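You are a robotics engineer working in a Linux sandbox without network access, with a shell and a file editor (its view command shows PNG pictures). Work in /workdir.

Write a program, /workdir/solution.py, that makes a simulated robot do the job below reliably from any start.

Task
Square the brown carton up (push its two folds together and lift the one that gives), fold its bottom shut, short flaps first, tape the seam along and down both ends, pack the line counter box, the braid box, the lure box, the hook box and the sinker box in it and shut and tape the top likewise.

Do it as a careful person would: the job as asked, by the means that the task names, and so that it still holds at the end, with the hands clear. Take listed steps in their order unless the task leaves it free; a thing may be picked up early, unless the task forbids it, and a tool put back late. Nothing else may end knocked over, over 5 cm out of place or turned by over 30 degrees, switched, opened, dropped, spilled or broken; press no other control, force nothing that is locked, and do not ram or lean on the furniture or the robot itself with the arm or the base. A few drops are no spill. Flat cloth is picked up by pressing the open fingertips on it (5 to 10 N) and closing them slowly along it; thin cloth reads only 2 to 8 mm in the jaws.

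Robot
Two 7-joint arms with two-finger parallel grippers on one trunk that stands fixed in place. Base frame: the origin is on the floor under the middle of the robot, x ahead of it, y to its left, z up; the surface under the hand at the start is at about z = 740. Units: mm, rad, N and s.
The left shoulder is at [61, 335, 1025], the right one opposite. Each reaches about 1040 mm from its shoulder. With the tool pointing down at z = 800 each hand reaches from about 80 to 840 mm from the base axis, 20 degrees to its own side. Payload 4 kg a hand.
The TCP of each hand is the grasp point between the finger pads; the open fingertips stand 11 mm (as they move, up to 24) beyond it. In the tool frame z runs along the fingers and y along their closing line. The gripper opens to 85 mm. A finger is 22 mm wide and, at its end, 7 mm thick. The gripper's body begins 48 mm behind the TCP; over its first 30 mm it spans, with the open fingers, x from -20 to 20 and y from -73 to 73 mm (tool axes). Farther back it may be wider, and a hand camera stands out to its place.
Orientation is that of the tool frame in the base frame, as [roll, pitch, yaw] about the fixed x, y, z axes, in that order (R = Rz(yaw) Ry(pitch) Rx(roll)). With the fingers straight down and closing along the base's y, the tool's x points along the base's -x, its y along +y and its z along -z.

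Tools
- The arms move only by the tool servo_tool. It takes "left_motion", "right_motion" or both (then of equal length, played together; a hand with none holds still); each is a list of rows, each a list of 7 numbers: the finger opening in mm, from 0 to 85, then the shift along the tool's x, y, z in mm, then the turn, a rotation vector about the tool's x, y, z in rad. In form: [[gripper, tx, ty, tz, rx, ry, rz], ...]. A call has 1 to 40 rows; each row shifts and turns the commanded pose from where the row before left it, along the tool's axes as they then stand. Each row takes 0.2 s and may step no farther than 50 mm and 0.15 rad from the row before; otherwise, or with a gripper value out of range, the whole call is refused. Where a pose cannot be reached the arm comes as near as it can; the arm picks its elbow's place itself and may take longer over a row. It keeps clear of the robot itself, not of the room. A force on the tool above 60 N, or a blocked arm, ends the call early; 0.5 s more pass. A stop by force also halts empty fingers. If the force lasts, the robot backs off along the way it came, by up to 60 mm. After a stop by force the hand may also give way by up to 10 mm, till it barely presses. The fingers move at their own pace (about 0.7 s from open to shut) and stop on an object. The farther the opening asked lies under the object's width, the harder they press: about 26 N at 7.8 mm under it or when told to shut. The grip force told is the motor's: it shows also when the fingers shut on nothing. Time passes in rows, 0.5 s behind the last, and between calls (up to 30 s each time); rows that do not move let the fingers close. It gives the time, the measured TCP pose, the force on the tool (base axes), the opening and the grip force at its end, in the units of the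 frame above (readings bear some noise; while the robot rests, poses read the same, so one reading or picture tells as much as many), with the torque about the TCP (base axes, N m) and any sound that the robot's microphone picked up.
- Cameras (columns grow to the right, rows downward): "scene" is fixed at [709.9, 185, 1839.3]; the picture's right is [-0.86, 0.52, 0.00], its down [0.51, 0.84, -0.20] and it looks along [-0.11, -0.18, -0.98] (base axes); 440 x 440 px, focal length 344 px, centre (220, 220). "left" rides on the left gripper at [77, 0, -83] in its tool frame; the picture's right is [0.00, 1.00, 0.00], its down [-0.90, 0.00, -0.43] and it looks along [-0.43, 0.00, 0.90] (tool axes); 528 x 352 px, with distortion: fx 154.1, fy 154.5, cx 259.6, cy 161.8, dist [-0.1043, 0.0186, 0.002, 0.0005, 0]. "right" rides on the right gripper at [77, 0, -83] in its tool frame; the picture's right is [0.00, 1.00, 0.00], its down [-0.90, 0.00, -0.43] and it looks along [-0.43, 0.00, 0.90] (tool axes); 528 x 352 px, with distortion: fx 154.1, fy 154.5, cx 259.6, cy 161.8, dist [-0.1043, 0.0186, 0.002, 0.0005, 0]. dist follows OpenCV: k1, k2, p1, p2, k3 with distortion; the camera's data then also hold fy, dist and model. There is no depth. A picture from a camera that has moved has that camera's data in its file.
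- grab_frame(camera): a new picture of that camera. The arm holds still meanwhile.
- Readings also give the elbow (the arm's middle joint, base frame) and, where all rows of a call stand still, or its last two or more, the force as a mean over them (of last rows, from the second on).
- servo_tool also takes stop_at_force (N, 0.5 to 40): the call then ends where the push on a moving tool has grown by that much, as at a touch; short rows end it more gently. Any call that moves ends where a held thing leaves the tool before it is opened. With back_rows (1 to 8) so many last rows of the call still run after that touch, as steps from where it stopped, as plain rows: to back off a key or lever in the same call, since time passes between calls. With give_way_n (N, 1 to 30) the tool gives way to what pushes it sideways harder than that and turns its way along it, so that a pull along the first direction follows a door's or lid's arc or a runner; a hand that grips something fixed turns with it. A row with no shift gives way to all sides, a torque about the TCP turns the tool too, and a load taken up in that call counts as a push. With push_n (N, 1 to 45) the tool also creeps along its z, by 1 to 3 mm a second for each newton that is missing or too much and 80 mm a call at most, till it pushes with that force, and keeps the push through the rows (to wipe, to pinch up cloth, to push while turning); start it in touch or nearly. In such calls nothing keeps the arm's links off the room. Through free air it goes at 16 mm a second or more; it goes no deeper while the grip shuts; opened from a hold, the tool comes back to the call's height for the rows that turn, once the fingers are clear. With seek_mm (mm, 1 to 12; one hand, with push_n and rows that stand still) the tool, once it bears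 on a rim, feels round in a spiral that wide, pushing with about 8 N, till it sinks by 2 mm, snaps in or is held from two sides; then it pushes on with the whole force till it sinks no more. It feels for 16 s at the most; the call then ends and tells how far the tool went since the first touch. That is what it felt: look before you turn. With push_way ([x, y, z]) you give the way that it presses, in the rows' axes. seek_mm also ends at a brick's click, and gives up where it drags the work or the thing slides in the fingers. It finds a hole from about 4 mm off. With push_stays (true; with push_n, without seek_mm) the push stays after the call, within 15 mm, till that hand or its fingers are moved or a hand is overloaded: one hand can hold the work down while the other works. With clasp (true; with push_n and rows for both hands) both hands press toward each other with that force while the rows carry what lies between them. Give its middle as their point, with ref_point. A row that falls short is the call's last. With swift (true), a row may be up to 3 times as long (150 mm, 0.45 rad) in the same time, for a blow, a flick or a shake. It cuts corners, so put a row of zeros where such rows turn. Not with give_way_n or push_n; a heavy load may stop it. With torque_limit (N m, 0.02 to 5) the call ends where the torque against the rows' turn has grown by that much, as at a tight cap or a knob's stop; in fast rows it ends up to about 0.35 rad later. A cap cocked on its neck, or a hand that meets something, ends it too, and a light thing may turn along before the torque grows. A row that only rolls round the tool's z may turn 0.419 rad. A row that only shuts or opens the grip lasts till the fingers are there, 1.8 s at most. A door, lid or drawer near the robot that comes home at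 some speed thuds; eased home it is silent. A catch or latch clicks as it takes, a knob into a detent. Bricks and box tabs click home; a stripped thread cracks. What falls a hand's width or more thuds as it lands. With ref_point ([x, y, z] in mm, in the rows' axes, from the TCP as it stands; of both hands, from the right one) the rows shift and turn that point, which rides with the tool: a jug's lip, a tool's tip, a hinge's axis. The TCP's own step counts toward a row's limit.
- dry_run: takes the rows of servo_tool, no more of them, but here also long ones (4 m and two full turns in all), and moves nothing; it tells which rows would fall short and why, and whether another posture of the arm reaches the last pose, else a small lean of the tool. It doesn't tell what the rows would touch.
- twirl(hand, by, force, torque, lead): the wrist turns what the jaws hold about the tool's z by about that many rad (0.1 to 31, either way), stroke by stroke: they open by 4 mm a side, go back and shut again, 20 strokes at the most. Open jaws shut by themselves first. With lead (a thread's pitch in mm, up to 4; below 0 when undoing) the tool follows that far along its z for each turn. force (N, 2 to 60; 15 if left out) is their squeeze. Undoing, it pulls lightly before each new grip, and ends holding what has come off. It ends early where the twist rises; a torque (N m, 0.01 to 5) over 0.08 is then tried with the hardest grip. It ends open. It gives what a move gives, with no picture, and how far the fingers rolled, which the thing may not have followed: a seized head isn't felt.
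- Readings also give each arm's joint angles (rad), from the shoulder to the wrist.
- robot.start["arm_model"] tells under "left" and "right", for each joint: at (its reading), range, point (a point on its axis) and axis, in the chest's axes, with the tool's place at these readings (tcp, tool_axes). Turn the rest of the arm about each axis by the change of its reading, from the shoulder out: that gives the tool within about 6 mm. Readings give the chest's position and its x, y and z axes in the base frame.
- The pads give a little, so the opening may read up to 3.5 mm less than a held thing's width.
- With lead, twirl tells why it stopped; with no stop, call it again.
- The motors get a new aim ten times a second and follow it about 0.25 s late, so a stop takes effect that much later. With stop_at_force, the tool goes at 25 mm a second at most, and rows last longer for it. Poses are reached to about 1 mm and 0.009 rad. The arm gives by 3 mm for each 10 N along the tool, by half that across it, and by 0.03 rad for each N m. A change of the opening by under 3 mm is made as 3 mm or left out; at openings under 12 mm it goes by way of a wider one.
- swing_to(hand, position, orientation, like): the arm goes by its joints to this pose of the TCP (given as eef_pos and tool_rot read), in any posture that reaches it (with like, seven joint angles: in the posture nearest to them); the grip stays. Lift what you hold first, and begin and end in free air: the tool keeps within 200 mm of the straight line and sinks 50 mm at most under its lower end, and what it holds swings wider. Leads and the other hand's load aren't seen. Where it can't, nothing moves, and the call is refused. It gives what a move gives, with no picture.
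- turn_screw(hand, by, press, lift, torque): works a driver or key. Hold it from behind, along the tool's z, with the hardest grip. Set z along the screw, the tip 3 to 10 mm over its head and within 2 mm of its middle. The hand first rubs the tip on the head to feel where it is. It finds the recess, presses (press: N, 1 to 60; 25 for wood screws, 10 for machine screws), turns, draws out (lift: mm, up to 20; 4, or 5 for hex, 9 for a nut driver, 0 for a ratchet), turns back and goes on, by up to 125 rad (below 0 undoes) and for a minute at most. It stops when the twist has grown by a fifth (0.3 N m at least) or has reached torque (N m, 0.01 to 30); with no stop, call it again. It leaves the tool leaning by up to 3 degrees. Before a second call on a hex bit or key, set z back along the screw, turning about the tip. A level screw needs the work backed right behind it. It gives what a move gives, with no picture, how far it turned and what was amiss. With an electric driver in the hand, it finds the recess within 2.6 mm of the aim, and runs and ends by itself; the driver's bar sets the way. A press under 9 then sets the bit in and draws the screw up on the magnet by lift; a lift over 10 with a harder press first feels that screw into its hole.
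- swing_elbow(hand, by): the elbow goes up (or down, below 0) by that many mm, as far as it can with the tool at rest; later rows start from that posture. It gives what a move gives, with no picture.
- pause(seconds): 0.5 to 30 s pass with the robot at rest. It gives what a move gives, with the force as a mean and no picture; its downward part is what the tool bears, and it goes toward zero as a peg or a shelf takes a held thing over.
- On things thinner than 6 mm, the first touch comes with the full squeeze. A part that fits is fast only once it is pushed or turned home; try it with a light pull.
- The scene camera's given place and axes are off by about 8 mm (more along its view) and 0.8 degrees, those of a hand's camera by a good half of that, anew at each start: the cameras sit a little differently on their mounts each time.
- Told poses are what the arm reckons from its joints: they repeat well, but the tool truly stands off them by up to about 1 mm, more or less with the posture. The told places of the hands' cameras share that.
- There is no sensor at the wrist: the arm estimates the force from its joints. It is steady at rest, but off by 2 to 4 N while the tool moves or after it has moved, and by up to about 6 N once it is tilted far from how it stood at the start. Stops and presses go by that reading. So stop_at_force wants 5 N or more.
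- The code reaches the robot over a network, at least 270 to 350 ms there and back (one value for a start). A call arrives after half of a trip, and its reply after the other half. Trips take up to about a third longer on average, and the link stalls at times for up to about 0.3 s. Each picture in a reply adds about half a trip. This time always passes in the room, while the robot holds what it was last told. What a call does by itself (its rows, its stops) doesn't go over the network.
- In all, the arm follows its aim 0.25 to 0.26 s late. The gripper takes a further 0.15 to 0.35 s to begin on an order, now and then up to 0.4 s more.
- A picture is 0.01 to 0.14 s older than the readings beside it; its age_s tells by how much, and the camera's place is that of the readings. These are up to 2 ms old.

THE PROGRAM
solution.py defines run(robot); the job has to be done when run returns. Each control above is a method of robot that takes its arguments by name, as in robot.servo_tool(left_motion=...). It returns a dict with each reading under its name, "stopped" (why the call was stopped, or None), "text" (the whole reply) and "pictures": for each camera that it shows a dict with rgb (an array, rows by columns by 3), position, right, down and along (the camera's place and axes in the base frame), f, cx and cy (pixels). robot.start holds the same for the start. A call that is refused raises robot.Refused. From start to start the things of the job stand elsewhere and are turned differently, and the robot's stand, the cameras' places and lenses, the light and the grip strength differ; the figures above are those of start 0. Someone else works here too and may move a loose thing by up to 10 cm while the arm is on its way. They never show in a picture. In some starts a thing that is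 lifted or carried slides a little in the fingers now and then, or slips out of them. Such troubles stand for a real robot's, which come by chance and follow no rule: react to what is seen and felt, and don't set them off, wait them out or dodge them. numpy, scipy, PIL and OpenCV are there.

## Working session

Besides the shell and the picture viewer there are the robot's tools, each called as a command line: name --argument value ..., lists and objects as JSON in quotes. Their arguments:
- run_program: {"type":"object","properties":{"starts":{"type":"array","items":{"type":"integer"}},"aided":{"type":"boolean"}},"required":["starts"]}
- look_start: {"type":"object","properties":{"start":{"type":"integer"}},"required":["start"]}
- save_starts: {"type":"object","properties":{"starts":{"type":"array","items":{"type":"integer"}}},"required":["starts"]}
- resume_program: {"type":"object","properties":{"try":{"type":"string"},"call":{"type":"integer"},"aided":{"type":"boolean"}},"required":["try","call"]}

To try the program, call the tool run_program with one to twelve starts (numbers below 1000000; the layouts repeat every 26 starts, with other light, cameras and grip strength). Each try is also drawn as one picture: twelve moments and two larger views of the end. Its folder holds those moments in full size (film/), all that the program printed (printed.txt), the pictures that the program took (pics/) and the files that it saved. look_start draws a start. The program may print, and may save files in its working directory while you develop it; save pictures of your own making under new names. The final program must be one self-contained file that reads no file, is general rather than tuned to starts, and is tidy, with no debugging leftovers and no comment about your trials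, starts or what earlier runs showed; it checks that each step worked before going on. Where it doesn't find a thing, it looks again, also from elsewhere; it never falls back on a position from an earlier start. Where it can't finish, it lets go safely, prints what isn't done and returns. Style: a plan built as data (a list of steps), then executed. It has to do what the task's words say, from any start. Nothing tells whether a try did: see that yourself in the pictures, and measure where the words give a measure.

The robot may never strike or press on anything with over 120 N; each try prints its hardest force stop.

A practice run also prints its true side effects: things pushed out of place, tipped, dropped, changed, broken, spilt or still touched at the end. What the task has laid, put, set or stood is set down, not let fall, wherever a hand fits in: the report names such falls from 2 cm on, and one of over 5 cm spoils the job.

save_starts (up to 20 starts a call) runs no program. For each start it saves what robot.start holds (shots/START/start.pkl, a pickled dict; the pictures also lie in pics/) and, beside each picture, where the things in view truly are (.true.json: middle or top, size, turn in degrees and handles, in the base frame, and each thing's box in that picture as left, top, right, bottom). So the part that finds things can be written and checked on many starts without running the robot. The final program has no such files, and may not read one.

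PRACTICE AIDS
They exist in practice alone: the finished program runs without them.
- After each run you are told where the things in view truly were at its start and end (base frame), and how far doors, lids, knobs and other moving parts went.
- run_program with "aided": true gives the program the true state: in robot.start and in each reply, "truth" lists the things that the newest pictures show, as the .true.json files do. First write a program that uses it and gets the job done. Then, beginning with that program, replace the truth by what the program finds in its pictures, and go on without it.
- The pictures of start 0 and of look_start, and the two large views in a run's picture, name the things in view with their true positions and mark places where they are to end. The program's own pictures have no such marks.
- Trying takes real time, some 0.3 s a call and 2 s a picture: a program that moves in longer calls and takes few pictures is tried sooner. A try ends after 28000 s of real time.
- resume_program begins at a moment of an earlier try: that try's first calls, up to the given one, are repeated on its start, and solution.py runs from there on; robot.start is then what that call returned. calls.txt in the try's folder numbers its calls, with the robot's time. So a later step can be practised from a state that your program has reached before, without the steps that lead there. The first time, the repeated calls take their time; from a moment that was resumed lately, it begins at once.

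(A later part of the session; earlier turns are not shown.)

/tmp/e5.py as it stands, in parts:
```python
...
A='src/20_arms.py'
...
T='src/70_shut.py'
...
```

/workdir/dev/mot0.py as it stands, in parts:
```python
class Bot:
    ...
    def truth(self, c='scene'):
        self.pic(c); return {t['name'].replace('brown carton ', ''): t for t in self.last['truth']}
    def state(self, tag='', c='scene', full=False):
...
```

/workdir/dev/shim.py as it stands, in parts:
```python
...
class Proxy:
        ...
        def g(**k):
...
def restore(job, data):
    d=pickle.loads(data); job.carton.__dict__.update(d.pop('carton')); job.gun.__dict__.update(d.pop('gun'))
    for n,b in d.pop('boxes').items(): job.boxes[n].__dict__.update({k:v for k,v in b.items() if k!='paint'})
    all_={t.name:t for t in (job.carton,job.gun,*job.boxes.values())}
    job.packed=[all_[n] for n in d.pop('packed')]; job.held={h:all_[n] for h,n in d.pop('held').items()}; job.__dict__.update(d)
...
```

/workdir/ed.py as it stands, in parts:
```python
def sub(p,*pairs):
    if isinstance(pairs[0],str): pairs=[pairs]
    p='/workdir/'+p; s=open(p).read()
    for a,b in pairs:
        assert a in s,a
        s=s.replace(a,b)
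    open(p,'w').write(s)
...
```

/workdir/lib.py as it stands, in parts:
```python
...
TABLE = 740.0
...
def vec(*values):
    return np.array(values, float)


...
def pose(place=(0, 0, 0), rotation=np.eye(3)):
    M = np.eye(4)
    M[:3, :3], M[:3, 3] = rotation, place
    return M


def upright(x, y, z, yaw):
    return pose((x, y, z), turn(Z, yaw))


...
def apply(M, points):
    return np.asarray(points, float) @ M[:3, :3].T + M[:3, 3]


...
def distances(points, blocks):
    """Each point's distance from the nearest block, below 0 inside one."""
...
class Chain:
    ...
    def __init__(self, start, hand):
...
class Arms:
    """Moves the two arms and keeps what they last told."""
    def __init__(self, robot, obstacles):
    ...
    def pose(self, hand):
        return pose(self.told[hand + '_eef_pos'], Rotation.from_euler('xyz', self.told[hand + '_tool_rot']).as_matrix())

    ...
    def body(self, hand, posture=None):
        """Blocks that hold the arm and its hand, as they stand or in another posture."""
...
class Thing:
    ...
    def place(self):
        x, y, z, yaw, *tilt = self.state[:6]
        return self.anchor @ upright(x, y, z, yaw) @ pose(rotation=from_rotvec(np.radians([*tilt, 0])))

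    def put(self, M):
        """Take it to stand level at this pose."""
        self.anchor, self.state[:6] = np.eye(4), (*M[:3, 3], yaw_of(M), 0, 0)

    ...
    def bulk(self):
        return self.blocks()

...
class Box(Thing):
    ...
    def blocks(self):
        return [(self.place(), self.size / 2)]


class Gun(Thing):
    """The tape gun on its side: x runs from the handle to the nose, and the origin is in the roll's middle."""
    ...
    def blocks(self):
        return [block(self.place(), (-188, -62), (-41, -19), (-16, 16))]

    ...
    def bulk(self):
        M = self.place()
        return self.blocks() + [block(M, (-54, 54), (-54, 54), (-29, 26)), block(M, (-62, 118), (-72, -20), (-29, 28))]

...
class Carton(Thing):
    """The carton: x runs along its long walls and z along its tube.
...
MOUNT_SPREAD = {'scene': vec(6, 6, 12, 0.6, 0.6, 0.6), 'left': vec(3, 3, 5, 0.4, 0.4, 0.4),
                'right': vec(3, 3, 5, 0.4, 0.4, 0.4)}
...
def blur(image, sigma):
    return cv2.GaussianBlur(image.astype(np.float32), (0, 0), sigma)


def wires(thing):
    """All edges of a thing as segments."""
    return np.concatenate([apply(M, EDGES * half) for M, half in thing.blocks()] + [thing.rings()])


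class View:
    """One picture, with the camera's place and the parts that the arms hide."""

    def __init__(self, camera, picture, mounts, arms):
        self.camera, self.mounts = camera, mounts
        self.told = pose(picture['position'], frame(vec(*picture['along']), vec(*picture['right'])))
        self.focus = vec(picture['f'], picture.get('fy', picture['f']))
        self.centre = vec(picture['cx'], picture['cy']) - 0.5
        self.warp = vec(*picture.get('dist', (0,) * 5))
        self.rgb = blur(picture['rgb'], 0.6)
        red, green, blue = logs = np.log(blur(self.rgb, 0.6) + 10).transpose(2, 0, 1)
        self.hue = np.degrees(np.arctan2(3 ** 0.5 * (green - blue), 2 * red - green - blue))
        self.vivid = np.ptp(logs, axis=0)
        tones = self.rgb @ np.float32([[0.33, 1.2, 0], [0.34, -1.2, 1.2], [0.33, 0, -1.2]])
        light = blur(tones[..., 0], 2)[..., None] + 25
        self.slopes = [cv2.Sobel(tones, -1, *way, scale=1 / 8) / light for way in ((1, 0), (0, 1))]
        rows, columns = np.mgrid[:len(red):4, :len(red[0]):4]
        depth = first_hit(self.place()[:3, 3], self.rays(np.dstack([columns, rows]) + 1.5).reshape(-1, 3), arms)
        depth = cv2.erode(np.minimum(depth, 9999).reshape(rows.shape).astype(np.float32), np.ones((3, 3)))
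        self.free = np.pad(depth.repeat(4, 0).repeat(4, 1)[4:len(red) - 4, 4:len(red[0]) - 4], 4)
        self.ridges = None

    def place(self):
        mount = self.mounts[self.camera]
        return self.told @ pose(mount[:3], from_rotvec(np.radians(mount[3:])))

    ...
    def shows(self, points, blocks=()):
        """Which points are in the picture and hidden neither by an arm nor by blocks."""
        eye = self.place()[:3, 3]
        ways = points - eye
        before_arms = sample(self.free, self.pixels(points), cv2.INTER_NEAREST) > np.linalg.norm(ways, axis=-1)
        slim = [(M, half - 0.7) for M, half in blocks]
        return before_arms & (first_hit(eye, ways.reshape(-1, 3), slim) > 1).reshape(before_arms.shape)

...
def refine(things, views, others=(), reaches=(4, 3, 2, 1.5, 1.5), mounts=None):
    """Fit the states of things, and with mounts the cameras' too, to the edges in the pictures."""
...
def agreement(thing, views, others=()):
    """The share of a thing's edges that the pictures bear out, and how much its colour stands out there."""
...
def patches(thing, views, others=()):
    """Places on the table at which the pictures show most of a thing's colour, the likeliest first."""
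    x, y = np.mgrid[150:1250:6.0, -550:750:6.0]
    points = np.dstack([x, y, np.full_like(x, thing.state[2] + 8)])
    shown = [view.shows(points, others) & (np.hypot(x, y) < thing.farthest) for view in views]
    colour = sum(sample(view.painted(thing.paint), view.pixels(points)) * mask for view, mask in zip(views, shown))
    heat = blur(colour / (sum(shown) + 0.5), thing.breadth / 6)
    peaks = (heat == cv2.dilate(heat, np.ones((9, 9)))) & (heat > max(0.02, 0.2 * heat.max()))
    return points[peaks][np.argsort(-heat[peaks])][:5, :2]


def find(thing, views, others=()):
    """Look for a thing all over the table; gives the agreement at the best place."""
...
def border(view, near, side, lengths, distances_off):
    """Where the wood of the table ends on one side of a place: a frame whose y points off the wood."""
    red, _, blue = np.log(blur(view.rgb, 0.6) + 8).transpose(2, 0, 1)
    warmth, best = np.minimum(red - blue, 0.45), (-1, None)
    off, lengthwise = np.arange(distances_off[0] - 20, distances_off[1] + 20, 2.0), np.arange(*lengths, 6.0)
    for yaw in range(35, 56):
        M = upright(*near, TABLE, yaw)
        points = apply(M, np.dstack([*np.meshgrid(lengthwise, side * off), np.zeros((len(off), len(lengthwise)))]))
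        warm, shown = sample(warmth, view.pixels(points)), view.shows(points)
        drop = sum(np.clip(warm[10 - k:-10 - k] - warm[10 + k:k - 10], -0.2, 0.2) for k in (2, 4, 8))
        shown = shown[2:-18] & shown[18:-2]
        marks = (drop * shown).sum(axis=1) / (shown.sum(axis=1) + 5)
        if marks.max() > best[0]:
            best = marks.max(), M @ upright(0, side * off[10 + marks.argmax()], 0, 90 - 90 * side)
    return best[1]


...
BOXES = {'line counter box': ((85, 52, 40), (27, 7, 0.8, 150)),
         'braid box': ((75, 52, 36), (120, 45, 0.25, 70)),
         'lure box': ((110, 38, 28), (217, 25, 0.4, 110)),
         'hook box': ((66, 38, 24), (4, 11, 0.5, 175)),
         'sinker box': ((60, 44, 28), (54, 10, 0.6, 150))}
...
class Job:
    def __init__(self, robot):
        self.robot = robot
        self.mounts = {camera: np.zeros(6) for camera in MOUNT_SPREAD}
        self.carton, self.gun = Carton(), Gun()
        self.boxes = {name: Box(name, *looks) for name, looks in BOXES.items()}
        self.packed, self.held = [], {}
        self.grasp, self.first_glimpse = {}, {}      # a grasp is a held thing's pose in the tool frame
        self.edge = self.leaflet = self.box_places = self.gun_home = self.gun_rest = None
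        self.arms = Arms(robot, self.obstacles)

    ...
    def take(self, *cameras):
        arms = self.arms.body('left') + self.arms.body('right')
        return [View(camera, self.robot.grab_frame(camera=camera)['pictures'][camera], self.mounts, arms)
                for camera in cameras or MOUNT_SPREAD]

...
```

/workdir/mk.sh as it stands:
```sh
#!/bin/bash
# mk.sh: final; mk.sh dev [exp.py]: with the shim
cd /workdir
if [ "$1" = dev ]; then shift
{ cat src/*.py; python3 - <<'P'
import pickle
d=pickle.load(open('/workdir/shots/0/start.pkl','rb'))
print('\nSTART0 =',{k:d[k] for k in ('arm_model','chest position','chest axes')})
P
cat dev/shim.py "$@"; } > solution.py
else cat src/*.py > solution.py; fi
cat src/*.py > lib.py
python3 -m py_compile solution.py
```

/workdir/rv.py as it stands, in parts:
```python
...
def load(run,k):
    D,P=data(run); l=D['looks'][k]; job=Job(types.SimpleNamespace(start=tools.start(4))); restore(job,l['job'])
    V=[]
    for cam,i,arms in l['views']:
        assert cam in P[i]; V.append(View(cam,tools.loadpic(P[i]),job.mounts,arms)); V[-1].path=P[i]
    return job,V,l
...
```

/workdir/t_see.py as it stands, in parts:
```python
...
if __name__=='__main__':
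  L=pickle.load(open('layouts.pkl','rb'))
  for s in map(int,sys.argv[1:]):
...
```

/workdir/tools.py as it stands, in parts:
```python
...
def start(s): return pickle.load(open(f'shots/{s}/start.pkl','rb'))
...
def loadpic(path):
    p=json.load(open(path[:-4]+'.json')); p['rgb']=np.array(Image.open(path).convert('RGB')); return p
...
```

```bash
cd /workdir && cat ed.py && cat > z.py <<'E'
from ed import *
sub('40_sight','''def wires(thing):''','''def colour_cast(picture):
    """The tint that the grey things of a picture have in common, as logarithms of red, green and blue."""
    logs = np.log(blur(picture['rgb'], 1.5) + 10).reshape(-1, 3)[::7]
    logs = logs[(logs.max(axis=1) < np.log(250)) & (logs.min(axis=1) > np.log(35))]
    tints, cast = logs - logs.mean(axis=1, keepdims=True), np.zeros(3)
    for reach in (0.15, 0.12, 0.1, 0.08, 0.06, 0.06):
        cast = np.average(tints, axis=0, weights=np.exp(-((tints - cast) ** 2).sum(axis=1) / reach ** 2))
    return cast


def wires(thing):''')
sub('40_sight','def __init__(self, camera, picture, mounts, arms):','def __init__(self, camera, picture, cast, mounts, arms):')
sub('40_sight','logs = np.log(blur(self.rgb, 0.6) + 10).transpose(2, 0, 1)','logs = (np.log(blur(self.rgb, 0.6) + 10) - cast).transpose(2, 0, 1)')
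sub('40_sight','''        self.vivid = np.ptp(logs, axis=0)
''','''        self.vivid, self.warmth = np.ptp(logs, axis=0), red - blue
''')
sub('40_sight','''    red, _, blue = np.log(blur(view.rgb, 0.6) + 8).transpose(2, 0, 1)
    warmth, best = np.minimum(red - blue, 0.45), (-1, None)''','''    warmth, best = np.minimum(view.warmth, 0.4), (-1, None)''')
sub('40_sight','''    heat = blur(colour / (sum(shown) + 0.5), thing.breadth / 6)
    peaks = (heat == cv2.dilate(heat, np.ones((9, 9)))) & (heat > max(0.02, 0.2 * heat.max()))
    return points[peaks][np.argsort(-heat[peaks])][:5, :2]''','''    colour = colour / (sum(shown) + 0.5)
    heat = blur(colour, thing.breadth / 6) - blur(colour, thing.breadth / 2)
    heat *= distances(points.reshape(-1, 3) * (1, 1, 0) + TABLE * Z, others).reshape(x.shape) > 15
    peaks = (heat == cv2.dilate(heat, np.ones((9, 9)))) & (heat > max(0.01, 0.15 * heat.max()))
    return points[peaks][np.argsort(-heat[peaks])][:6, :2]''')
sub('50_job','''        self.carton, self.gun = Carton(), Gun()
''','''        self.casts = {camera: colour_cast(robot.start['pictures'][camera]) for camera in MOUNT_SPREAD}
        self.carton, self.gun = Carton(), Gun()
''')
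sub('50_job','''[camera], self.mounts, arms)''','''[camera], self.casts[camera], self.mounts, arms)''')
E
python z.py; grep -n "View(" *.py src/* dev/*.py | grep -v "^solution\|^lib\|^old"; cat src/70*
```

```text
def sub(p,*pairs):
    if isinstance(pairs[0],str): pairs=[pairs]
    p='/workdir/'+p; s=open(p).read()
    for a,b in pairs:
        assert a in s,a
        s=s.replace(a,b)
    open(p,'w').write(s)
def cut(p,a,b,new):
    """replace from a up to (not including) b; b None = end"""
    p='/workdir/'+p; s=open(p).read(); i=s.index(a); j=len(s) if b is None else s.index(b,i)
    open(p,'w').write(s[:i]+new+s[j:])
rv.py:15:        assert cam in P[i]; V.append(View(cam,tools.loadpic(P[i]),job.mounts,arms)); V[-1].path=P[i]
t_col.py:16:        v=View(cam,p,mounts,A.body('left')+A.body('right')); c=cast(p['rgb']); out.setdefault(('cast',cam),[]).append(c)
t_see.py:27:    V=[View(c,p,mounts,A.body('left')+A.body('right')) for c,p in st['pictures'].items()]
src/50_job.py:45:        return [View(camera, self.robot.grab_frame(camera=camera)['pictures'][camera], self.mounts, arms)


# ---------------------------------------------------------------- folding the flaps
# Poses are in the standing carton's frame: x along the seam to the robot's left, y towards the robot.

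def on_flap(out, folded, along_flap):
    """A place on the outer face of the flap on this side, and that face's normal."""
    hinge = 112 * out + 47 * Z if abs(out[0]) > 0.5 else 77 * out + 51 * Z
    normal = cos(folded) * out + sin(folded) * Z
    return hinge + along_flap * (cos(folded) * Z - sin(folded) * out) + 2 * normal, normal


def short_finger(hand, folded, off=0):
    out, lean = SIDE[hand] * X, np.interp(folded, (0, 90, 135), (40, 25, 15))
    place, normal = on_flap(out, folded, 60)
    return hand_on(place + off * normal, normal, frame(-sin(lean) * out - cos(lean) * Z, out))


def near_flap_finger(folded, off=0):
    """The right hand bears on the flap's edge at first: a level push would slide the light carton away."""
    R = turn(Y, -25) @ turn(X, -25) @ frame(-Z, -Y)
    if folded < 60:
        return hand_at(on_flap(Y, folded, Carton.FLAP)[0] - 55 * X, R, (0, 0, tip(0) + off))
    place, normal = on_flap(Y, folded, 64)
    return hand_on(place + off * normal - 55 * X, normal, R)


def far_flap_finger(folded, off=0, lean=0):
    place, normal = on_flap(-Y, folded, 60)
    return hand_on(place + off * normal - 10 * X, normal, turn(X, -lean) @ frame(-sin(35) * X - cos(35) * Z, X))


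def on_short_flaps(off, lean):
    """The open left hand by the far wall, with a fingertip on each short flap."""
    return hand_at(vec(0, -45, 30), turn(X, -lean) @ turn(Y, 6) @ frame(-Z, -Y), (0, 0, tip(85) + off))


def bar(x, z, y):
    """The shut right hand, nearly level, with its fingers across the seam."""
    return hand_at(vec(x, y, z), frame(-cos(14) * Y - sin(14) * Z, Z), (-11, 0, 24))


def closing_works():
    return [('left', [short_finger('left', 0, 20), short_finger('left', 60), on_short_flaps(112, 10),
                      raised(far_flap_finger(0, 15, 10), 30), gun_at(-160, 0, 88) @ GUN_GRASP, gun_at(160, 0, 50) @ GUN_GRASP]),
            ('right', [short_finger('right', 0, 20), short_finger('right', 120), near_flap_finger(0, 15),
                       near_flap_finger(90), bar(40, 120, -40), bar(-60, 75, 110)])]


def farthest_fold(job, side):
    """How far a short flap can be bent into the carton before it meets what is packed."""
    W, packed = job.carton.middle(), [part for box in job.packed for part in box.blocks()]
    for folded in range(90, 135):
        sheet = [on_flap(side * X, folded, r)[0] + y * Y for r in (40, 60, Carton.FLAP) for y in range(-70, 71, 10)]
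        if distances(apply(W, sheet), packed).min() < 4:
            return folded
    return 135


def fold_short_flaps(job):
    """Bend both short flaps well past the level, so that they spring back to near it."""
    arms, carton = job.arms, job.carton
    arms.opening.update(left=0, right=0)
    W = job.see_carton()
    overbent = {hand: farthest_fold(job, SIDE[hand]) for hand in HANDS}
    for _ in range(2 * TRIES):
        first = {'left': carton.flaps[0], 'right': carton.flaps[2]}
        if min(first.values()) > 66:
            return

        def stroke(hand):
            return [W @ short_finger(hand, folded) for folded in np.linspace(first[hand], overbent[hand], 12)]

        for hand in HANDS:
            arms.travel(hand, [W @ short_finger(hand, first[hand], 25)] + stroke(hand))
        before, W = W, job.see_carton()
        if max(apart(before, W)) > 12:
            continue
        arms.move(**{hand: stroke(hand) for hand in HANDS}, speed=40)
        arms.wait(20)
        arms.move(**{hand: [W @ short_finger(hand, folded, 3) for folded in (overbent[hand] - 12, 95, 80)]
                     + [W @ raised(short_finger(hand, 70, 3), 85)] for hand in HANDS}, speed=60)
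        carton.flaps[::2] = 78
        W = job.see_carton({7: (-8, 96), 9: (-8, 96)})
    raise Trouble('the short flaps do not stay down')


def fold_long_flaps(job):
    """Fold both long flaps and keep them shut for a while, so that they stay half shut.

    The short flaps stand up a little and would bar the first long one, so the left hand holds them down meanwhile.
    """
    arms, carton = job.arms, job.carton
    W = job.see_carton()
    for _ in range(2 * TRIES):
        near, far = carton.flaps[1::2]
        if min(near, far) > 46:
            return
        lean = job.least_lean('left', lambda lean: [W @ on_short_flaps(112, lean)], (0, 4, 7, 10))
        hold = far < 20

        def near_stroke():
            return [W @ near_flap_finger(folded) for folded in np.linspace(near, 97, 12)]

        arms.opening.update(left=85, right=0)
        if hold:
            arms.travel('left', [W @ on_short_flaps(off, lean) for off in (112, 0)])
        arms.travel('right', [W @ near_flap_finger(near, 25)] + near_stroke())
        before, W = W, job.see_carton()
        if max(apart(before, W)) > 12:
            continue
        if hold:
            arms.move(left=[W @ on_short_flaps(off, lean) for off in (60, 0)], speed=50, rest=1)
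        arms.move(right=near_stroke(), speed=30, rest=1)
        if hold:
            arms.move(left=W @ on_short_flaps(112, lean))
        carton.flaps[:3] = 90
        W = job.see_carton({8: (-8, 92)})
        if carton.flaps[1] < 70:
            arms.move(right=raised(arms.aim['right'], 100))
            W = job.see_carton({8: (-8, 92)})
            continue
        lean = job.least_lean('left', lambda lean: [W @ raised(far_flap_finger(0, 15, lean), 30)], (0, 5, 10, 15))
        stroke = [W @ far_flap_finger(far, 12, lean)] + [W @ far_flap_finger(a, 0, lean) for a in np.linspace(far, 93, 9)]
        arms.opening['left'] = 0
        arms.travel('left', [raised(stroke[0], 40)] + stroke)
        arms.move(right=raised(arms.aim['right'], -7), speed=20)      # pins the carton to the table
        arms.move(left=stroke, speed=30)
        arms.wait(45)
        arms.move(left=[W @ far_flap_finger(a, 3, lean) for a in (80, 65, 50, 38)] + [W @ raised(far_flap_finger(38, 3, lean), 50)],
                  right=[W @ near_flap_finger(a, 5) for a in (80, 65, 50, 38)] + [W @ near_flap_finger(38, 50)], speed=50)
        carton.flaps[:] = 87, 50, 87, 50
        W = job.see_carton({8: (-8, 92), 10: (-8, 92)})
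    raise Trouble('the long flaps do not fold')


# ---------------------------------------------------------------- the tape gun

GUN_GRASP = pose((-95, -30, 5), frame(vec(sin(52), 0, -cos(52)), Z))
HANDLE_END = vec(-178, -30, 6)


def end_pinch(G, askew=0, pitch=25):
    """The left hand round the very end of the gun's handle, pointing along it and down by the pitch."""
    return G @ pose(HANDLE_END, turn(Z, askew) @ frame(vec(cos(pitch), 0, -sin(pitch)), Z))


def shove_gun(job, plan):
    """Slide the gun on the table by the end of its handle.

    From the gun's pose, plan gives how far to swivel it about its roll and how far then to pull it.
    """
    arms, G = job.arms, job.gun.place()
    arms.opening['left'] = 60
    for _ in range(TRIES):
        swivel, pull = plan(G)
        turned = G @ upright(0, 0, 0, swivel)
        goal = turned @ pose((-pull, 0, 0))
        pitch = job.least_lean('left', lambda pitch: [end_pinch(G, swivel, pitch), end_pinch(goal, 0, pitch)], (49, 41, 33, 25), 12)
        arc = [end_pinch(G @ upright(0, 0, 0, a), swivel - a, pitch) for a in np.linspace(0, swivel, 5)]
        pulled = end_pinch(goal, 0, pitch)
        arms.travel('left', [arc[0] @ pose((12, 0, -65))] + arc + [pulled, pulled @ pose((12, 0, -65))])
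        before, G = G, job.see(job.gun, ['left'])
        if max(apart(before, G)) < 6:
            break
    arms.move(left=arc[0], speed=60)
    arms.opening['left'] = 42
    arms.move(left=arc, speed=25)
    arms.grip(left=0)
    if arms.width('left') > 15:
        arms.go(left=pulled, speed=40, rest=1)
        job.gun.put(goal)
    arms.grip(left=60)
    arms.move(left=arms.aim['left'] @ pose((12, 0, -65)), speed=60)
    job.see(job.gun, ['left'])


def draw_gun_near(job):
    """Swivel and pull the gun no farther than it takes for the left hand to reach round its handle."""
    chain = job.arms.chain['left']

    def plan(G):
        turned = (yaw_of(G) - yaw_of(job.gun_home) + 180) % 360 - 180
        least = next((a for a in range(0, 30, 2) if chain.spare_reach(end_pinch(G, a)) > 5), 30)
        ways = [(a, pull) for a in range(least, int(max(least, 21 - turned)) + 1) for pull in range(0, 200, 5)]
        return max(ways, key=lambda way: 9 * min(10, chain.spare_reach(
            G @ upright(0, 0, 0, way[0]) @ pose((-way[1], 0, 0)) @ GUN_GRASP)) - way[0] - way[1])

    for _ in range(TRIES):
        if chain.spare_reach(job.gun.place() @ GUN_GRASP) > 3:
            return
        shove_gun(job, plan)
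    if chain.spare_reach(job.gun.place() @ GUN_GRASP) < 0:
        raise Trouble('the tape gun is out of reach')


def push_gun_home(job):
    def plan(G):
        return 0, -apply(inverse(G), job.gun_home[:3, 3])[0]

    for _ in range(TRIES):
        if abs(plan(job.gun.place())[1]) < 22:
            return
        shove_gun(job, plan)
    raise Trouble('the tape gun is not back in its place')


def gun_at(x, z, pitch):
    """The gun with its roller's axle at (x, z) over the seam and its handle raised by this angle."""
    nose, back = -cos(pitch) * X - sin(pitch) * Z, cos(pitch) * Z - sin(pitch) * X
    return pose((x, 0, z), np.column_stack([nose, back, Y])) @ pose(-Gun.ROLLER)


def way_up(grasp):
    """The gun's way off the table: first nearer, for the stretched arm can hardly lift it."""
    back = -unit(grasp[:3, 2] * (1, 1, 0))
    return [pose(nearer * back + height * Z) @ grasp for nearer, height in ((3, 8), (60, 22), (100, 150))]


def take_gun(job, later):
    """Take the gun by its handle, in a posture that suits the later poses."""
    arms, gun = job.arms, job.gun
    for _ in range(2 * TRIES):
        draw_gun_near(job)
        G = gun.place()
        grasp = G @ GUN_GRASP
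        arms.opening['left'] = 60
        arms.travel('left', [grasp @ pose((0, 0, -110)), grasp, *way_up(grasp)], later)
        if max(apart(job.see(gun, ['left']), G)) > 15 or arms.chain['left'].spare_reach(gun.place() @ GUN_GRASP) < 0:
            continue
        grasp = gun.place() @ GUN_GRASP
        arms.move(left=grasp @ pose((0, 0, -55)))
        arms.move(left=grasp, speed=60, rest=1)
        arms.grip(left=0)
        if 19 < arms.width('left') < 26:
            if job.gun_rest is None:
                job.gun_rest = gun.place()
            gun.put(arms.pose('left') @ inverse(GUN_GRASP))
            job.pick('left', gun)
            arms.move(left=way_up(grasp), speed=45)
            return
        arms.grip(left=60)
        arms.move(left=grasp @ pose((0, 0, -110)))
    raise Trouble('the tape gun cannot be taken')


def lay_gun_down(job):
    arms = job.arms
    rest = job.gun_rest @ inverse(job.grasp['left'])
    arms.travel('left', [*way_up(rest)[::-1], rest])
    rest = job.gun_rest @ inverse(job.present_grasp('left'))
    arms.move(left=way_up(rest)[1::-1], speed=60)
    arms.go(left=raised(rest, -1), speed=25, rest=1, guard=12)
    job.let_go('left', 60, job.gun_rest)
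    arms.move(left=arms.aim['left'] @ pose((0, 0, -110)))
    job.see(job.gun, ['left'])


def with_gun(job, later, work):
    """Take the gun, do some work with it and lay it down; False if it slipped out on the way."""
    try:
        take_gun(job, later)
        work()
        lay_gun_down(job)
        return True
    except Lost:
        job.let_go('left', 60, job.under('left', Gun.HEIGHT))
        job.see(job.gun, ['left'])
        return False


# Where the roller's axle is aimed (x, z) and the handle's pitch.  The aim lies a little inside the carton,
# and the springs of arm and grip turn that into the roller's pressure.
UP_THE_NEAR_END = [(-135, -5, 88), (-115, -5, 88), (-115, 48, 88), (-118, 62, 88), (-113, 70, 88), (-99, 69, 88),
                   (-88, 61, 88), (-70, 60, 88)]
ALONG_THE_SEAM = [(0, 60, 65), (80, 60, 40)]
DOWN_THE_FAR_END = [(110, 60, 35), (119, 59, 33), (123, 54, 31), (121, 45, 30), (113, 42, 30), (113, 0, 30),
                    (115, 0, 40)]
CUTTING = [(115, 0, pitch) for pitch in (47, 52, 56, 60)]
AWAY = [(140, 0, 56), (170, 40, 56)]


def hold_flaps(job):
    """Press the long flaps down with the right hand, its fingertips just past the far flap's edge."""
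    arms, carton = job.arms, job.carton
    arms.opening['right'] = 0
    for _ in range(TRIES):
        W = job.see_carton({8: (30, 92), 10: (30, 92)}, ['left'])
        y = max(on_flap(-Y, carton.flaps[3], Carton.FLAP)[0][1] - 6, -27)
        above, pressing = W @ bar(40, 75 + Carton.FLAP * cos(min(carton.flaps[1::2])), y), W @ bar(40, 44, y)
        arms.travel('right', [above, pressing, W @ bar(40, 75, 110), W @ bar(-60, 75, 110), W @ bar(-60, 45, -2)],
                    others=[W @ gun_at(x, z, 88) @ GUN_GRASP for x, z in ((-165, 30), (-115, -5), (-70, 60))])
        arms.move(right=pressing, speed=40, rest=1)
        carton.flaps[:] = 88
        W = job.see_carton({8: (30, 92), 10: (30, 92)})
        if min(carton.flaps[1::2]) > 80:
            return W
        arms.move(right=above, speed=60)
    raise Trouble('the flaps cannot be held shut')


def run_tape(job, way):
    """With the gun in hand, lay one strip up the near end, along the seam and down the far end, and cut it."""
    arms = job.arms
    arms.travel('left', way)
    W, grasp = job.see_carton(), inverse(job.present_grasp('left'))

    def roll(stations, speed=30):
        arms.move(left=[W @ gun_at(*station) @ grasp for station in stations], speed=speed, rest=1)

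    roll(UP_THE_NEAR_END)
    arms.move(right=[raised(arms.aim['right'], 25), W @ bar(40, 75, 110)])
    roll(ALONG_THE_SEAM, 45)
    arms.move(right=[W @ bar(-60, 75, 110), W @ bar(-60, 70, -2)])
    arms.move(right=W @ bar(-60, 44, -2), speed=20, rest=1)
    W = job.see_carton()
    roll(DOWN_THE_FAR_END)
    for station in CUTTING:
        roll([station])
        if arms.heard('snap'):
            break
    roll(AWAY, 60)


def tape_shows(view, W, strip, beside):
    """How much the colour along a strip on the carton differs from that on both sides of it."""
    colours = [np.log(np.median(sample(view.rgb, view.pixels(apply(W, strip + k * beside))), axis=0) + 10)
               for k in (0, -1, 1)]
    return min(np.linalg.norm(colours[0] - other) for other in colours[1:])


def taped(job):
    """Whether tape is seen down both ends and along the seam."""
    W = job.carton.middle()
    for hand in HANDS:
        eyes = [vec(SIDE[hand] * (300 - k / 2), 30 + k, 190 + k / 2) for k in (0, 40, 80, 120)]
        job.arms.travel(hand, [job.arms.roomy(hand, [W @ camera_at(eye, vec(SIDE[hand] * 100, 0, 20)) for eye in eyes])])
    W, marks = job.see_carton(), []
    for hand, view in zip(HANDS, job.take(*HANDS)):
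        down = np.array([(SIDE[hand] * 114, y, z) for y in range(-12, 13, 4) for z in range(12, 26, 3)])
        top = np.array([(SIDE[hand] * x, y, 54) for y in (-15, -10, 10, 15) for x in range(10, 80, 8)])
        marks += [tape_shows(view, W, strip, 48 * Y) for strip in (down, top)]
    return min(marks) > 0.1


def tape_seam(job):
    arms = job.arms
    for _ in range(TRIES):
        W = hold_flaps(job)
        way = [W @ gun_at(*station) @ GUN_GRASP
               for station in [(-165, 30, 88)] + UP_THE_NEAR_END + ALONG_THE_SEAM + DOWN_THE_FAR_END + CUTTING + AWAY]
        with_gun(job, way, lambda: run_tape(job, way))
        arms.move(right=[raised(arms.aim['right'], 30), W @ bar(0, 130, 100)])
        if taped(job):
            return
    raise Trouble('the tape does not show all along')


# ---------------------------------------------------------------- turning the carton over

def clasp(hand, rolled, off, lifted):
    """The open hand with its fingertips at an end wall, while the carton is rolled about its seam."""
    end, pitch = SIDE[hand] * X, 30 - rolled * 65 / 180
    return raised(pose(rotation=turn(X, rolled)) @ hand_on((114 + off) * end, end, frame(-cos(pitch) * end - sin(pitch) * Z, -Z), 85), lifted)


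def clasping_works(rolled):
    return [(hand, [clasp(hand, rolled, 50, 20), clasp(hand, rolled, 0, 85)]) for hand in HANDS]


def turn_over(job):
    """Clasp the carton by its ends, roll it half a turn and set it down on its taped bottom."""
    arms, carton = job.arms, job.carton
    packing = [('left', [pose((x, 15, 180), turn(X, 7) @ DOWN) for x in (-26, 40)]),
               ('right', [pose((-48, -20, 180), turn(X, -16) @ DOWN)])]
    goal = job.best_spot(ON_BOTTOM + 1, packing + closing_works() + clasping_works(180), 40)
    arms.opening.update(left=85, right=85)
    W = carton.middle()
    for _ in range(TRIES):
        W = upright(*W[:3, 3], yaw_of(W))
        high = raised(goal, W[2, 3] - goal[2, 3])

        def roll(hand, nearer):
            return [between(W, high, a / 180) @ pose(nearer * sin(a) * Y) @ clasp(hand, a, -4, 85) for a in range(0, 181, 15)]

        nearer = max(job.least_lean(hand, lambda nearer: roll(hand, nearer), (0, 25, 50, 75), 15) for hand in HANDS)
        ways = {hand: roll(hand, nearer) + [goal @ clasp(hand, 180, -4, 20)] for hand in HANDS}
        for hand in HANDS:
            arms.travel(hand, [W @ clasp(hand, 0, 50, 20), W @ clasp(hand, 0, 0, 0)] + ways[hand])
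        before, W = W, job.see_carton()
        if max(apart(before, W)) < 8:
            break
    arms.move(**{hand: W @ clasp(hand, 0, 8, 0) for hand in HANDS}, speed=80)
    arms.move(**{hand: W @ clasp(hand, 0, -4, 0) for hand in HANDS}, speed=15, rest=1)
    arms.move(**{hand: W @ clasp(hand, 0, -4, 40) for hand in HANDS}, speed=60)
    arms.move(**ways, speed=80, spin=28)
    arms.move(**{hand: goal @ clasp(hand, 180, -4, 0) for hand in HANDS}, speed=25, rest=2)
    arms.move(**{hand: [goal @ clasp(hand, 180, 15, 0), goal @ clasp(hand, 180, 50, 70)] for hand in HANDS}, speed=80)
    carton.put(raised(goal, -1))
    carton.state[6:] = [180 - carton.angle] + [0] * 4 + [90] * 4
    job.see_carton(hands=HANDS)Traceback (most recent call last):
  File "/workdir/z.py", line 2, in <module>
    sub('40_sight','''def wires(thing):''','''def colour_cast(picture):
    ~~~^^^^^^^^^^^^^^^^^^^^^^^^^^^^^^^^^^^^^^^^^^^^^^^^^^^^^^^^^^^^^^^^
        """The tint that the grey things of a picture have in common, as logarithms of red, green and blue."""
        ^^^^^^^^^^^^^^^^^^^^^^^^^^^^^^^^^^^^^^^^^^^^^^^^^^^^^^^^^^^^^^^^^^^^^^^^^^^^^^^^^^^^^^^^^^^^^^^^^^^^^^
    ...<7 lines>...
    
    
    def wires(thing):''')
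    ^^^^^^^^^^^^^^^^^^^^^
  File "/workdir/ed.py", line 3, in sub
    p='/workdir/'+p; s=open(p).read()
                       ~~~~^^^
FileNotFoundError: [Errno 2] No such file or directory: '/workdir/40_sight'
```

```bash
cd /workdir && sed -i "s#p='/workdir/'+p;#p='/workdir/'+(p if '.' in p else 'src/'+p+'.py');#" ed.py && python z.py && cat src/80*
```

```text
# ---------------------------------------------------------------- packing

FLOOR = TABLE + 8
SPARE_SLOTS = [(x, side) for x in (0, 15, -15, 60, -50) for side in (1, -1)]


def over_the_flaps(M):
    """The hand's pose raised till what it holds clears the carton's open flaps."""
    return raised(M, ON_BOTTOM + 180 - M[2, 3])


def box_grasp(box, lean, facing, off=0):
    """The hand's pose on a box, from above and closing across it."""
    height = box.size[2] / 2
    return pose((off, 0, max(height + 3, 34 - height)), frame(vec(sin(lean), 0, -cos(lean)), facing * X))


def room_to_take(job, box, M):
    return distances(apply(M, hand_points(box.size[1] + 16)), job.things(box) + job.room()).min()


def slot_pose(job, box, x, y, tilt):
    """A tilted box in the carton with its lowest edge just over the floor, or over the box that lies there."""
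    W = job.carton.middle()
    below = first_hit(apply(W, (x, y, 100)), -Z[None], [part for other in job.packed for part in other.blocks()])[0]
    base = max(100 - below, FLOOR - ON_BOTTOM)
    return W @ pose((x, y, base + 3 + box.size[1] / 2 * abs(sin(tilt))), turn(X, tilt)) @ pose((0, 0, box.size[2] / 2))


def packing_way(job, box, x, side):
    """The best way to take a box and set it in the carton, or None: hand, the box's turn, grasp and the box's goal.

    The hand is nearly as wide as the carton, so it has to tilt to bring the box near the long wall on that side.
    """
    inside = job.carton.shaft() + [part for other in job.packed for part in other.blocks()]
    slots = {tilt: [slot_pose(job, box, x, side * (y + 1.3 * tilt), side * tilt) for y in range(0, 15, 2)]
             for tilt in (15, 11, 7, 3)}
    chains, ways = job.arms.chain, []
    for lean, facing, off in itertools.product(range(-20, 21, 5), (1, -1), {0, -12 * np.sign(round(x / 60))}):
        grasp = box_grasp(box, lean, facing, off)
        shape = np.vstack([apply(grasp, hand_points(box.size[1] + 7)), outline([(pose(3 * Z), box.size / 2)], 9)])
        takes = {turned: box.place() @ upright(0, 0, 0, turned) @ grasp for turned in (0, 180)}
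        frees = {turned: room_to_take(job, box, taken) for turned, taken in takes.items()}
        for tilt, goals in slots.items():
            rooms = distances(np.vstack([apply(M, shape) for M in goals]), inside).reshape(len(goals), -1).min(axis=1)
            room, goal = rooms.max(), goals[rooms.argmax()]
            for (turned, taken), hand in itertools.product(takes.items(), HANDS):
                path = [raised(taken, 90), taken, raised(taken, 90), over_the_flaps(goal @ grasp), goal @ grasp]
                free, reach = frees[turned], chains[hand].spare_reach(*path)
                mark = 3 * min(room, 5) + 2 * min(free, 8) + min(reach, 30) / 3 + tilt - abs(lean) / 10 - abs(off) / 6
                if room > 0 and free > -6 and reach > 0:
                    ways.append((mark, path, (hand, turned, grasp, goal)))
    ways.sort(key=lambda way: -way[0])
    return next((way for _, path, way in ways[:12] if chains[way[0]].postures(path, job.arms.joints(way[0]))), None)


def take_box(job, box, hand, turned, grasp, later):
    """Take a box off the table; False if it was not where it had been seen or the jaws did not get it."""
    arms, before, width = job.arms, box.place(), box.size[1]
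    taken = before @ upright(0, 0, 0, turned) @ grasp
    job.park(OTHER[hand])
    arms.opening[hand] = width + 16
    arms.travel(hand, [raised(taken, 90), taken, raised(taken, 90)], later)
    if max(apart(job.see(box, [hand]), before)) > 10:
        return False
    taken = box.place() @ upright(0, 0, 0, turned) @ grasp
    arms.move(**{hand: raised(taken, 35)}, speed=100)
    if arms.go(**{hand: taken}, speed=25, rest=1, guard=12):
        arms.grip(**{hand: width - 4})
        if abs(arms.width(hand) - width + 0.5) < 2:
            box.put(arms.pose(hand) @ inverse(grasp))
            job.pick(hand, box)
            arms.move(**{hand: raised(taken, 90)}, speed=100)
            return True
        arms.grip(**{hand: width + 16})
    arms.move(**{hand: raised(taken, 90)})
    return False


def hand_over(job, box):
    """Set a box that neither hand can bring to its slot down in a free place that both reach."""
    arms, here = job.arms, box.place()

    def room(hand, M):
        return min(room_to_take(job, box, M), arms.chain[hand].spare_reach(M, raised(M, 90)) / 2, 25)

    hand, grasp = max(((hand, box_grasp(box, lean, facing)) for hand in HANDS for lean in (0, -20, 20) for facing in (1, -1)),
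                      key=lambda way: room(way[0], here @ way[1]))
    spots = [upright(*(a + b) / 2, here[2, 3], yaw_of(here) + turned) for turned in (0, -45, 45, 90)
             for a, b in itertools.combinations_with_replacement(job.box_places, 2)]
    spot = max(spots, key=lambda M: min(room(hand, M @ grasp), room(OTHER[hand], M @ box_grasp(box, 0, 1))))
    if take_box(job, box, hand, 0, grasp, [raised(spot @ grasp, 90), spot @ grasp]):
        arms.travel(hand, [raised(spot @ grasp, 90), spot @ grasp])
        arms.go(**{hand: raised(spot @ grasp, 1)}, speed=25, rest=1, guard=12)
        job.let_go(hand, box.size[1] + 16, spot)
        arms.move(**{hand: raised(arms.aim[hand], 90)})


def laid_flat(box, goal):
    """Where a box comes to lie that is let go at a goal."""
    lowest = outline([(goal, box.size / 2)], 2)[:, 2].min()
    return upright(*goal[:2, 3], lowest - 3 + box.size[2] / 2, yaw_of(goal))


def set_box_in(job, box, hand, goal):
    """Carry the held box over the carton, lower it into its slot and let go."""
    arms, slot = job.arms, inverse(job.carton.middle()) @ goal
    planned = goal @ inverse(job.grasp[hand])
    arms.travel(hand, [over_the_flaps(planned), planned])
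    for aside in (0, 4, -4, 0):
        job.see_carton()
        goal = job.carton.middle() @ pose(aside * Y) @ slot
        slid = apply(inverse(job.grasp[hand]), job.present_grasp(hand)[:3, 3])
        planned = goal @ pose((0, 0, -slid[2])) @ inverse(job.grasp[hand])
        arms.move(**{hand: [over_the_flaps(planned), raised(planned, 70)]}, speed=80)
        arms.go(**{hand: planned}, speed=25, rest=1, guard=12)
        if arms.pose(hand)[2, 3] < planned[2, 3] + 8:
            break
        arms.move(**{hand: over_the_flaps(planned)}, speed=80)
    else:
        raise Trouble('the %s does not go down into the carton' % box.name)
    job.let_go(hand, box.size[1] + 7, laid_flat(box, goal @ pose(slid[0] * X)))
    arms.move(**{hand: over_the_flaps(arms.aim[hand])}, speed=100)


def see_inside(job, box, hand):
    """Fit a box in the carton to what a hand's camera sees from above; False if it is not seen there."""
    job.see_carton()
    views, W, first = job.take(hand), job.carton.middle(), box.state.copy()
    others = job.carton.blocks() + [part for other in job.packed if other is not box for part in other.blocks()]
    for span, step, turns in ((21, 3, range(-12, 13, 4)), (102, 6, range(0, 180, 10))):
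        search(box, views, span, step, turns, others)
        refine([box], views, others)
        edges, colour = agreement(box, views, others)
        if edges > 0.35 and colour > 0.1 and (np.abs(apply(inverse(W), box.place()[:3, 3])[:2]) < (95, 60)).all():
            return True
        box.state = np.r_[W[:2, 3], first[2:]]
    box.state = first
    return False


def sweep(job, box):
    """Push a box in the carton against the far wall, to make room for the next row.

    The shut fingers go down beside it and open.  The hand's other side then bears on the carton, which stays put.
    """
    arms = job.arms
    for attempt in range(TRIES):
        corners = apply(inverse(job.carton.middle()), outline(box.blocks(), 2))
        x, side = np.clip(corners[:, 0].mean(), -42, 42), corners[:, 1].max()
        if side < -17 or side > 25:
            return
        R, y = frame(-Z, -np.sign(x) * X), max(side + 16 + 4 * attempt, 6)
        beside = hand_at(vec(x, y, -22), turn(X, (y - 6) / 1.8) @ R, (0, 0, 24))
        way = [pose((x, 0, 172), turn(X, -20) @ R), pose((x, 0, 90), turn(X, -4) @ R), raised(beside, 35), beside,
               hand_at(vec(x, 6, -22), R, (0, 0, 24))]
        hand = max(HANDS, key=lambda hand: arms.chain[hand].spare_reach(*job.carton.middle() @ way))
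        job.park(OTHER[hand])
        arms.opening[hand] = 0
        arms.travel(hand, list(job.carton.middle() @ way))
        job.see_carton()
        way = list(job.carton.middle() @ way)
        arms.move(**{hand: way[:3]}, speed=80)
        if arms.go(**{hand: way[3:]}, speed=25, guard=12):
            for opening in (14, 28, 42, 0):
                arms.grip(**{hand: opening})
            box.put(pose((-21 - side) * job.carton.middle()[:3, 1]) @ box.place())
        arms.move(**{hand: way[2::-1]}, speed=100)
        see_inside(job, box, hand)


def pack(job, name, slot):
    """Pack a box in its slot, or if that is not free in another one."""
    arms, box = job.arms, job.boxes[name]
    slots = [slot]
    for _ in range(2 * TRIES):
        job.see_carton()
        job.see(box, HANDS)
        way = next(filter(None, (packing_way(job, box, *slot) for slot in slots)), None)
        try:
            if way is None:
                slots = [slot] + SPARE_SLOTS
                hand_over(job, box)
                continue
            hand, turned, grasp, goal = way
            if not take_box(job, box, hand, turned, grasp, [over_the_flaps(goal @ grasp), goal @ grasp]):
                continue
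            set_box_in(job, box, hand, goal)
            see_inside(job, box, hand)
        except Lost:
            hand, = job.held
            job.let_go(hand, box.size[1] + 7, job.under(hand, TABLE + box.size[2] / 2))
            arms.move(**{hand: over_the_flaps(arms.aim[hand])}, speed=100)
            if way is None or job.sight(box, job.take()):
                continue
            box.put(laid_flat(box, goal))
            arms.travel(hand, [over_the_flaps(goal @ grasp)])
            if not see_inside(job, box, hand):
                box.state[2] = TABLE + box.size[2] / 2
                continue
        job.packed.append(box)
        if slot[1] < 0:
            sweep(job, box)
        return
    raise Trouble('the %s cannot be packed' % name)


def clear_hands(job):
    job.arms.grip(left=85, right=85)
    for hand in HANDS:
        job.park(hand)
```

```bash
cd /workdir && sed -i 's/V=\[View(c,p,mounts,/V=[View(c,p,colour_cast(p),mounts,/; s/l=L\[s\]/l=L[s%26]/' t_see.py && python - <<'E'
from ed import *
sub('rv.py',"View(cam,tools.loadpic(P[i]),job.mounts,arms)","View(cam,tools.loadpic(P[i]),job.casts[cam],job.mounts,arms)")
sub('rv.py',"job=Job(types.SimpleNamespace(start=tools.start(4))); restore(job,l['job'])","job=Job(types.SimpleNamespace(start=tools.start(int(P[0].split('_start')[1].split('/')[0].split('_')[0])))); restore(job,l['job'])")
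E
./mk.sh dev; cat > t_find.py <<'E'
import sys,time,pickle,types,tools
from lib import *
np.set_printoptions(precision=1,suppress=True,linewidth=200)
L=pickle.load(open('layouts.pkl','rb'))
for s in map(int,sys.argv[1:]):
    t0=time.time(); st=tools.start(s); T=tools.truth(s); A=Arms(types.SimpleNamespace(start=st),None); l=L[s%26]
    mounts={c:np.zeros(6) for c in MOUNT_SPREAD}
    V=[View(c,st['pictures'][c],colour_cast(st['pictures'][c]),mounts,A.body('left')+A.body('right')) for c in MOUNT_SPREAD]
    c=Carton(); find(c,V[:1]); refine([c],V,reaches=(7,5,4,3,2),mounts=mounts); found=[c]; g=Gun(); out=[]
    e=np.linalg.norm(apply(c.place(),(-185,0,0))[:2]-l['o'])
    if e>10 or agreement(c,V)[0]<0.45: out.append('CARTON %.0f a%.2f'%(e,agreement(c,V)[0]))
    for b in [g]+[Box(k,*v) for k,v in BOXES.items()]:
        O=[p for o in found for p in o.bulk()]; m=find(b,V,O)
        if m[0]>0.4: found.append(b)
        if b is g:
            e=np.linalg.norm(g.state[:2]-pickle.load(open(f'/tmp/gun{s%26}.pkl','rb'))[:2]); rank=-1
        elif b.name in T:
            e=np.linalg.norm(b.state[:2]-T[b.name]['centre'][:2]); d=np.linalg.norm(patches(b,V,O)-T[b.name]['centre'][:2],axis=1); rank=next((i for i,x in enumerate(d) if x<35),9)
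        else: continue
        if e>15 or m[0]<0.45 or m[1]<0.2 or rank>1: out.append('%s e%.0f r%d %d/%d seen%d'%(b.name[:4],e,rank,100*m[0],100*m[1],sum(v.shows(vec(*T[b.name]['centre'])[None])[0] for v in V) if b is not g else -1))
    if out: print(s,' | '.join(out),flush=True)
E
ls /tmp/gun*.pkl | wc -l; export OMP_NUM_THREADS=1; time ( python t_find.py $(seq 0 25) $(seq 100 114) > /tmp/f1 & python t_find.py $(seq 115 155) > /tmp/f2; wait ); cat /tmp/f1 /tmp/f2
```

```text
26
2 hook e1 r0 68/19 seen2
3 CARTON 31 a0.50 | line e29 r1 37/26 seen2 | lure e26 r0 44/44 seen2
4 line e2 r9 73/47 seen3
5 CARTON 11 a0.58 | brai e7 r0 43/38 seen3
6 CARTON 20 a0.51
7 line e5 r9 65/38 seen3
8 CARTON 2 a0.34 | tape e43 r-1 72/30 seen-1 | line e9 r9 40/35 seen3 | brai e2 r0 41/45 seen2 | lure e3 r0 41/52 seen3 | hook e53 r0 38/44 seen2 | sink e3 r0 30/25 seen3
10 line e4 r9 70/42 seen3
16 line e2 r0 44/37 seen3 | sink e2 r0 44/69 seen3
20 tape e150 r-1 55/57 seen-1
23 line e3 r9 71/26 seen2
25 CARTON 13 a0.59 | line e20 r9 33/21 seen2 | brai e4 r9 50/39 seen3
102 CARTON 11 a0.56 | line e6 r9 52/29 seen3 | sink e10 r0 42/60 seen3
103 CARTON 21 a0.53 | tape e16 r-1 77/59 seen-1 | line e5 r1 35/32 seen3 | lure e2 r0 35/54 seen3 | hook e3 r0 43/41 seen3 | sink e5 r0 42/40 seen3
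107 tape e103 r-1 20/40 seen-1
109 line e3 r9 52/34 seen2
110 tape e23 r-1 70/46 seen-1 | line e5 r0 61/17 seen2
111 CARTON 12 a0.54 | line e12 r9 50/25 seen3 | brai e12 r9 52/43 seen3 | lure e12 r9 64/30 seen3 | sink e12 r0 40/62 seen3
112 line e2 r9 62/28 seen3
118 CARTON 29 a0.42 | tape e23 r-1 63/50 seen-1 | line e6 r0 53/14 seen3 | brai e25 r0 39/25 seen2
122 lure e4 r0 40/73 seen3
124 tape e150 r-1 73/49 seen-1 | line e6 r0 60/19 seen2
125 line e5 r2 53/34 seen2
129 CARTON 31 a0.50 | tape e29 r-1 80/31 seen-1 | line e33 r0 39/36 seen2
130 CARTON 24 a0.50 | tape e27 r-1 75/60 seen-1 | line e25 r9 38/26 seen3 | brai e27 r1 49/45 seen3 | lure e20 r0 32/40 seen3 | hook e4 r0 35/34 seen3 | sink e18 r0 42/42 seen3
132 line e4 r9 72/48 seen3
133 tape e27 r-1 81/41 seen-1 | line e6 r9 66/64 seen2
136 tape e21 r-1 74/46 seen-1
137 CARTON 21 a0.45 | line e23 r9 45/12 seen3 | brai e20 r0 50/32 seen3
140 sink e3 r0 44/75 seen3
141 tape e15 r-1 72/26 seen-1
144 CARTON 14 a0.60 | sink e9 r0 32/60 seen3
150 tape e152 r-1 71/58 seen-1
151 line e8 r9 48/29 seen2
154 line e8 r9 73/22 seen3
155 CARTON 13 a0.53 | line e9 r0 42/43 seen3 | lure e11 r0 32/50 seen3 | sink e13 r0 32/61 seen3
real	6m5.451s
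user	11m49.983s
sys	0m0.461s
```

```bash
cd /workdir && cat > t_patch.py <<'E'
import sys,time,pickle,types,tools
from lib import *
np.set_printoptions(precision=0,suppress=True,linewidth=200)
L=pickle.load(open('layouts.pkl','rb'))
for s in map(int,sys.argv[1:]):
    st=tools.start(s); T=tools.truth(s); A=Arms(types.SimpleNamespace(start=st),None); l=L[s%26]
    mounts={c:np.zeros(6) for c in MOUNT_SPREAD}
    V=[View(c,st['pictures'][c],colour_cast(st['pictures'][c]),mounts,A.body('left')+A.body('right')) for c in MOUNT_SPREAD]
    c=Carton(); c.put(upright(*l['o'],744,l['yaw'])@pose((185,0,0))); out=[]
    for k,v in BOXES.items():
        b=Box(k,*v)
        if k not in T: continue
        d=(patches(b,V,c.blocks())-T[k]['centre'][:2]); n=np.linalg.norm(d,axis=1); r=next((i for i,x in enumerate(n) if x<30),9)
        if r>0: out.append('%s r%d %s'%(k[:4],r,n[:4]))
    if out: print(s,*out)
E
OMP_NUM_THREADS=1 python t_patch.py $(seq 0 25) $(seq 100 155)
```

```text
0 line r9 [31.] brai r9 [ 30. 277.]
1 line r9 [33.]
3 line r9 [50. 30.]
4 line r9 [37.]
7 line r9 [45. 38.]
8 line r9 [38.] lure r9 [33.]
9 brai r9 [33.] lure r9 [30.]
10 line r9 [38.]
13 line r9 [30.] lure r1 [45. 25.]
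14 line r2 [43. 33. 27.]
16 lure r9 [32.]
17 line r9 [38. 38. 30.]
20 line r9 [39.]
21 line r1 [65. 22.] lure r9 [31.]
22 line r1 [34. 23.]
23 line r9 [41.]
25 line r9 [43.] brai r9 [ 41. 144.] lure r9 [41.]
102 line r9 [37.] brai r9 [ 41. 382.]
103 line r1 [53. 26.] sink r9 [35.]
104 brai r9 [ 33. 269.]
106 lure r9 [34.]
107 line r9 [37.]
109 line r9 [37.]
110 line r9 [44.] lure r9 [42.]
111 line r9 [64.] brai r9 [ 44. 252.] lure r9 [32. 33.]
112 line r9 [52.] brai r9 [ 33. 173.] hook r9 [33.] sink r9 [30.]
115 line r1 [34. 15.]
116 line r9 [33.] brai r9 [ 31. 300.]
117 line r9 [42. 34.] brai r9 [ 34. 211.]
118 brai r9 [ 36. 223.]
119 line r9 [32. 34.] lure r9 [30.]
120 line r1 [44. 18.]
122 line r9 [33.]
123 line r1 [39. 29. 39.] brai r9 [ 31. 238.]
125 line r9 [41. 38. 36.]
130 line r9 [49.] brai r9 [ 38. 286.]
132 line r9 [38.]
133 line r9 [54.]
135 line r9 [32.]
136 line r9 [32. 38.]
137 lure r9 [33.]
140 line r9 [31.]
142 line r9 [32.]
143 line r9 [41.] lure r9 [36.]
144 line r9 [40.]
146 line r9 [31.] lure r9 [35.]
148 hook r9 [31.]
149 line r9 [32.]
151 line r9 [41. 38.]
153 brai r9 [ 30. 220.] lure r9 [30.]
154 line r9 [30.]
155 line r9 [36.] brai r9 [ 31.  36. 127.]
```

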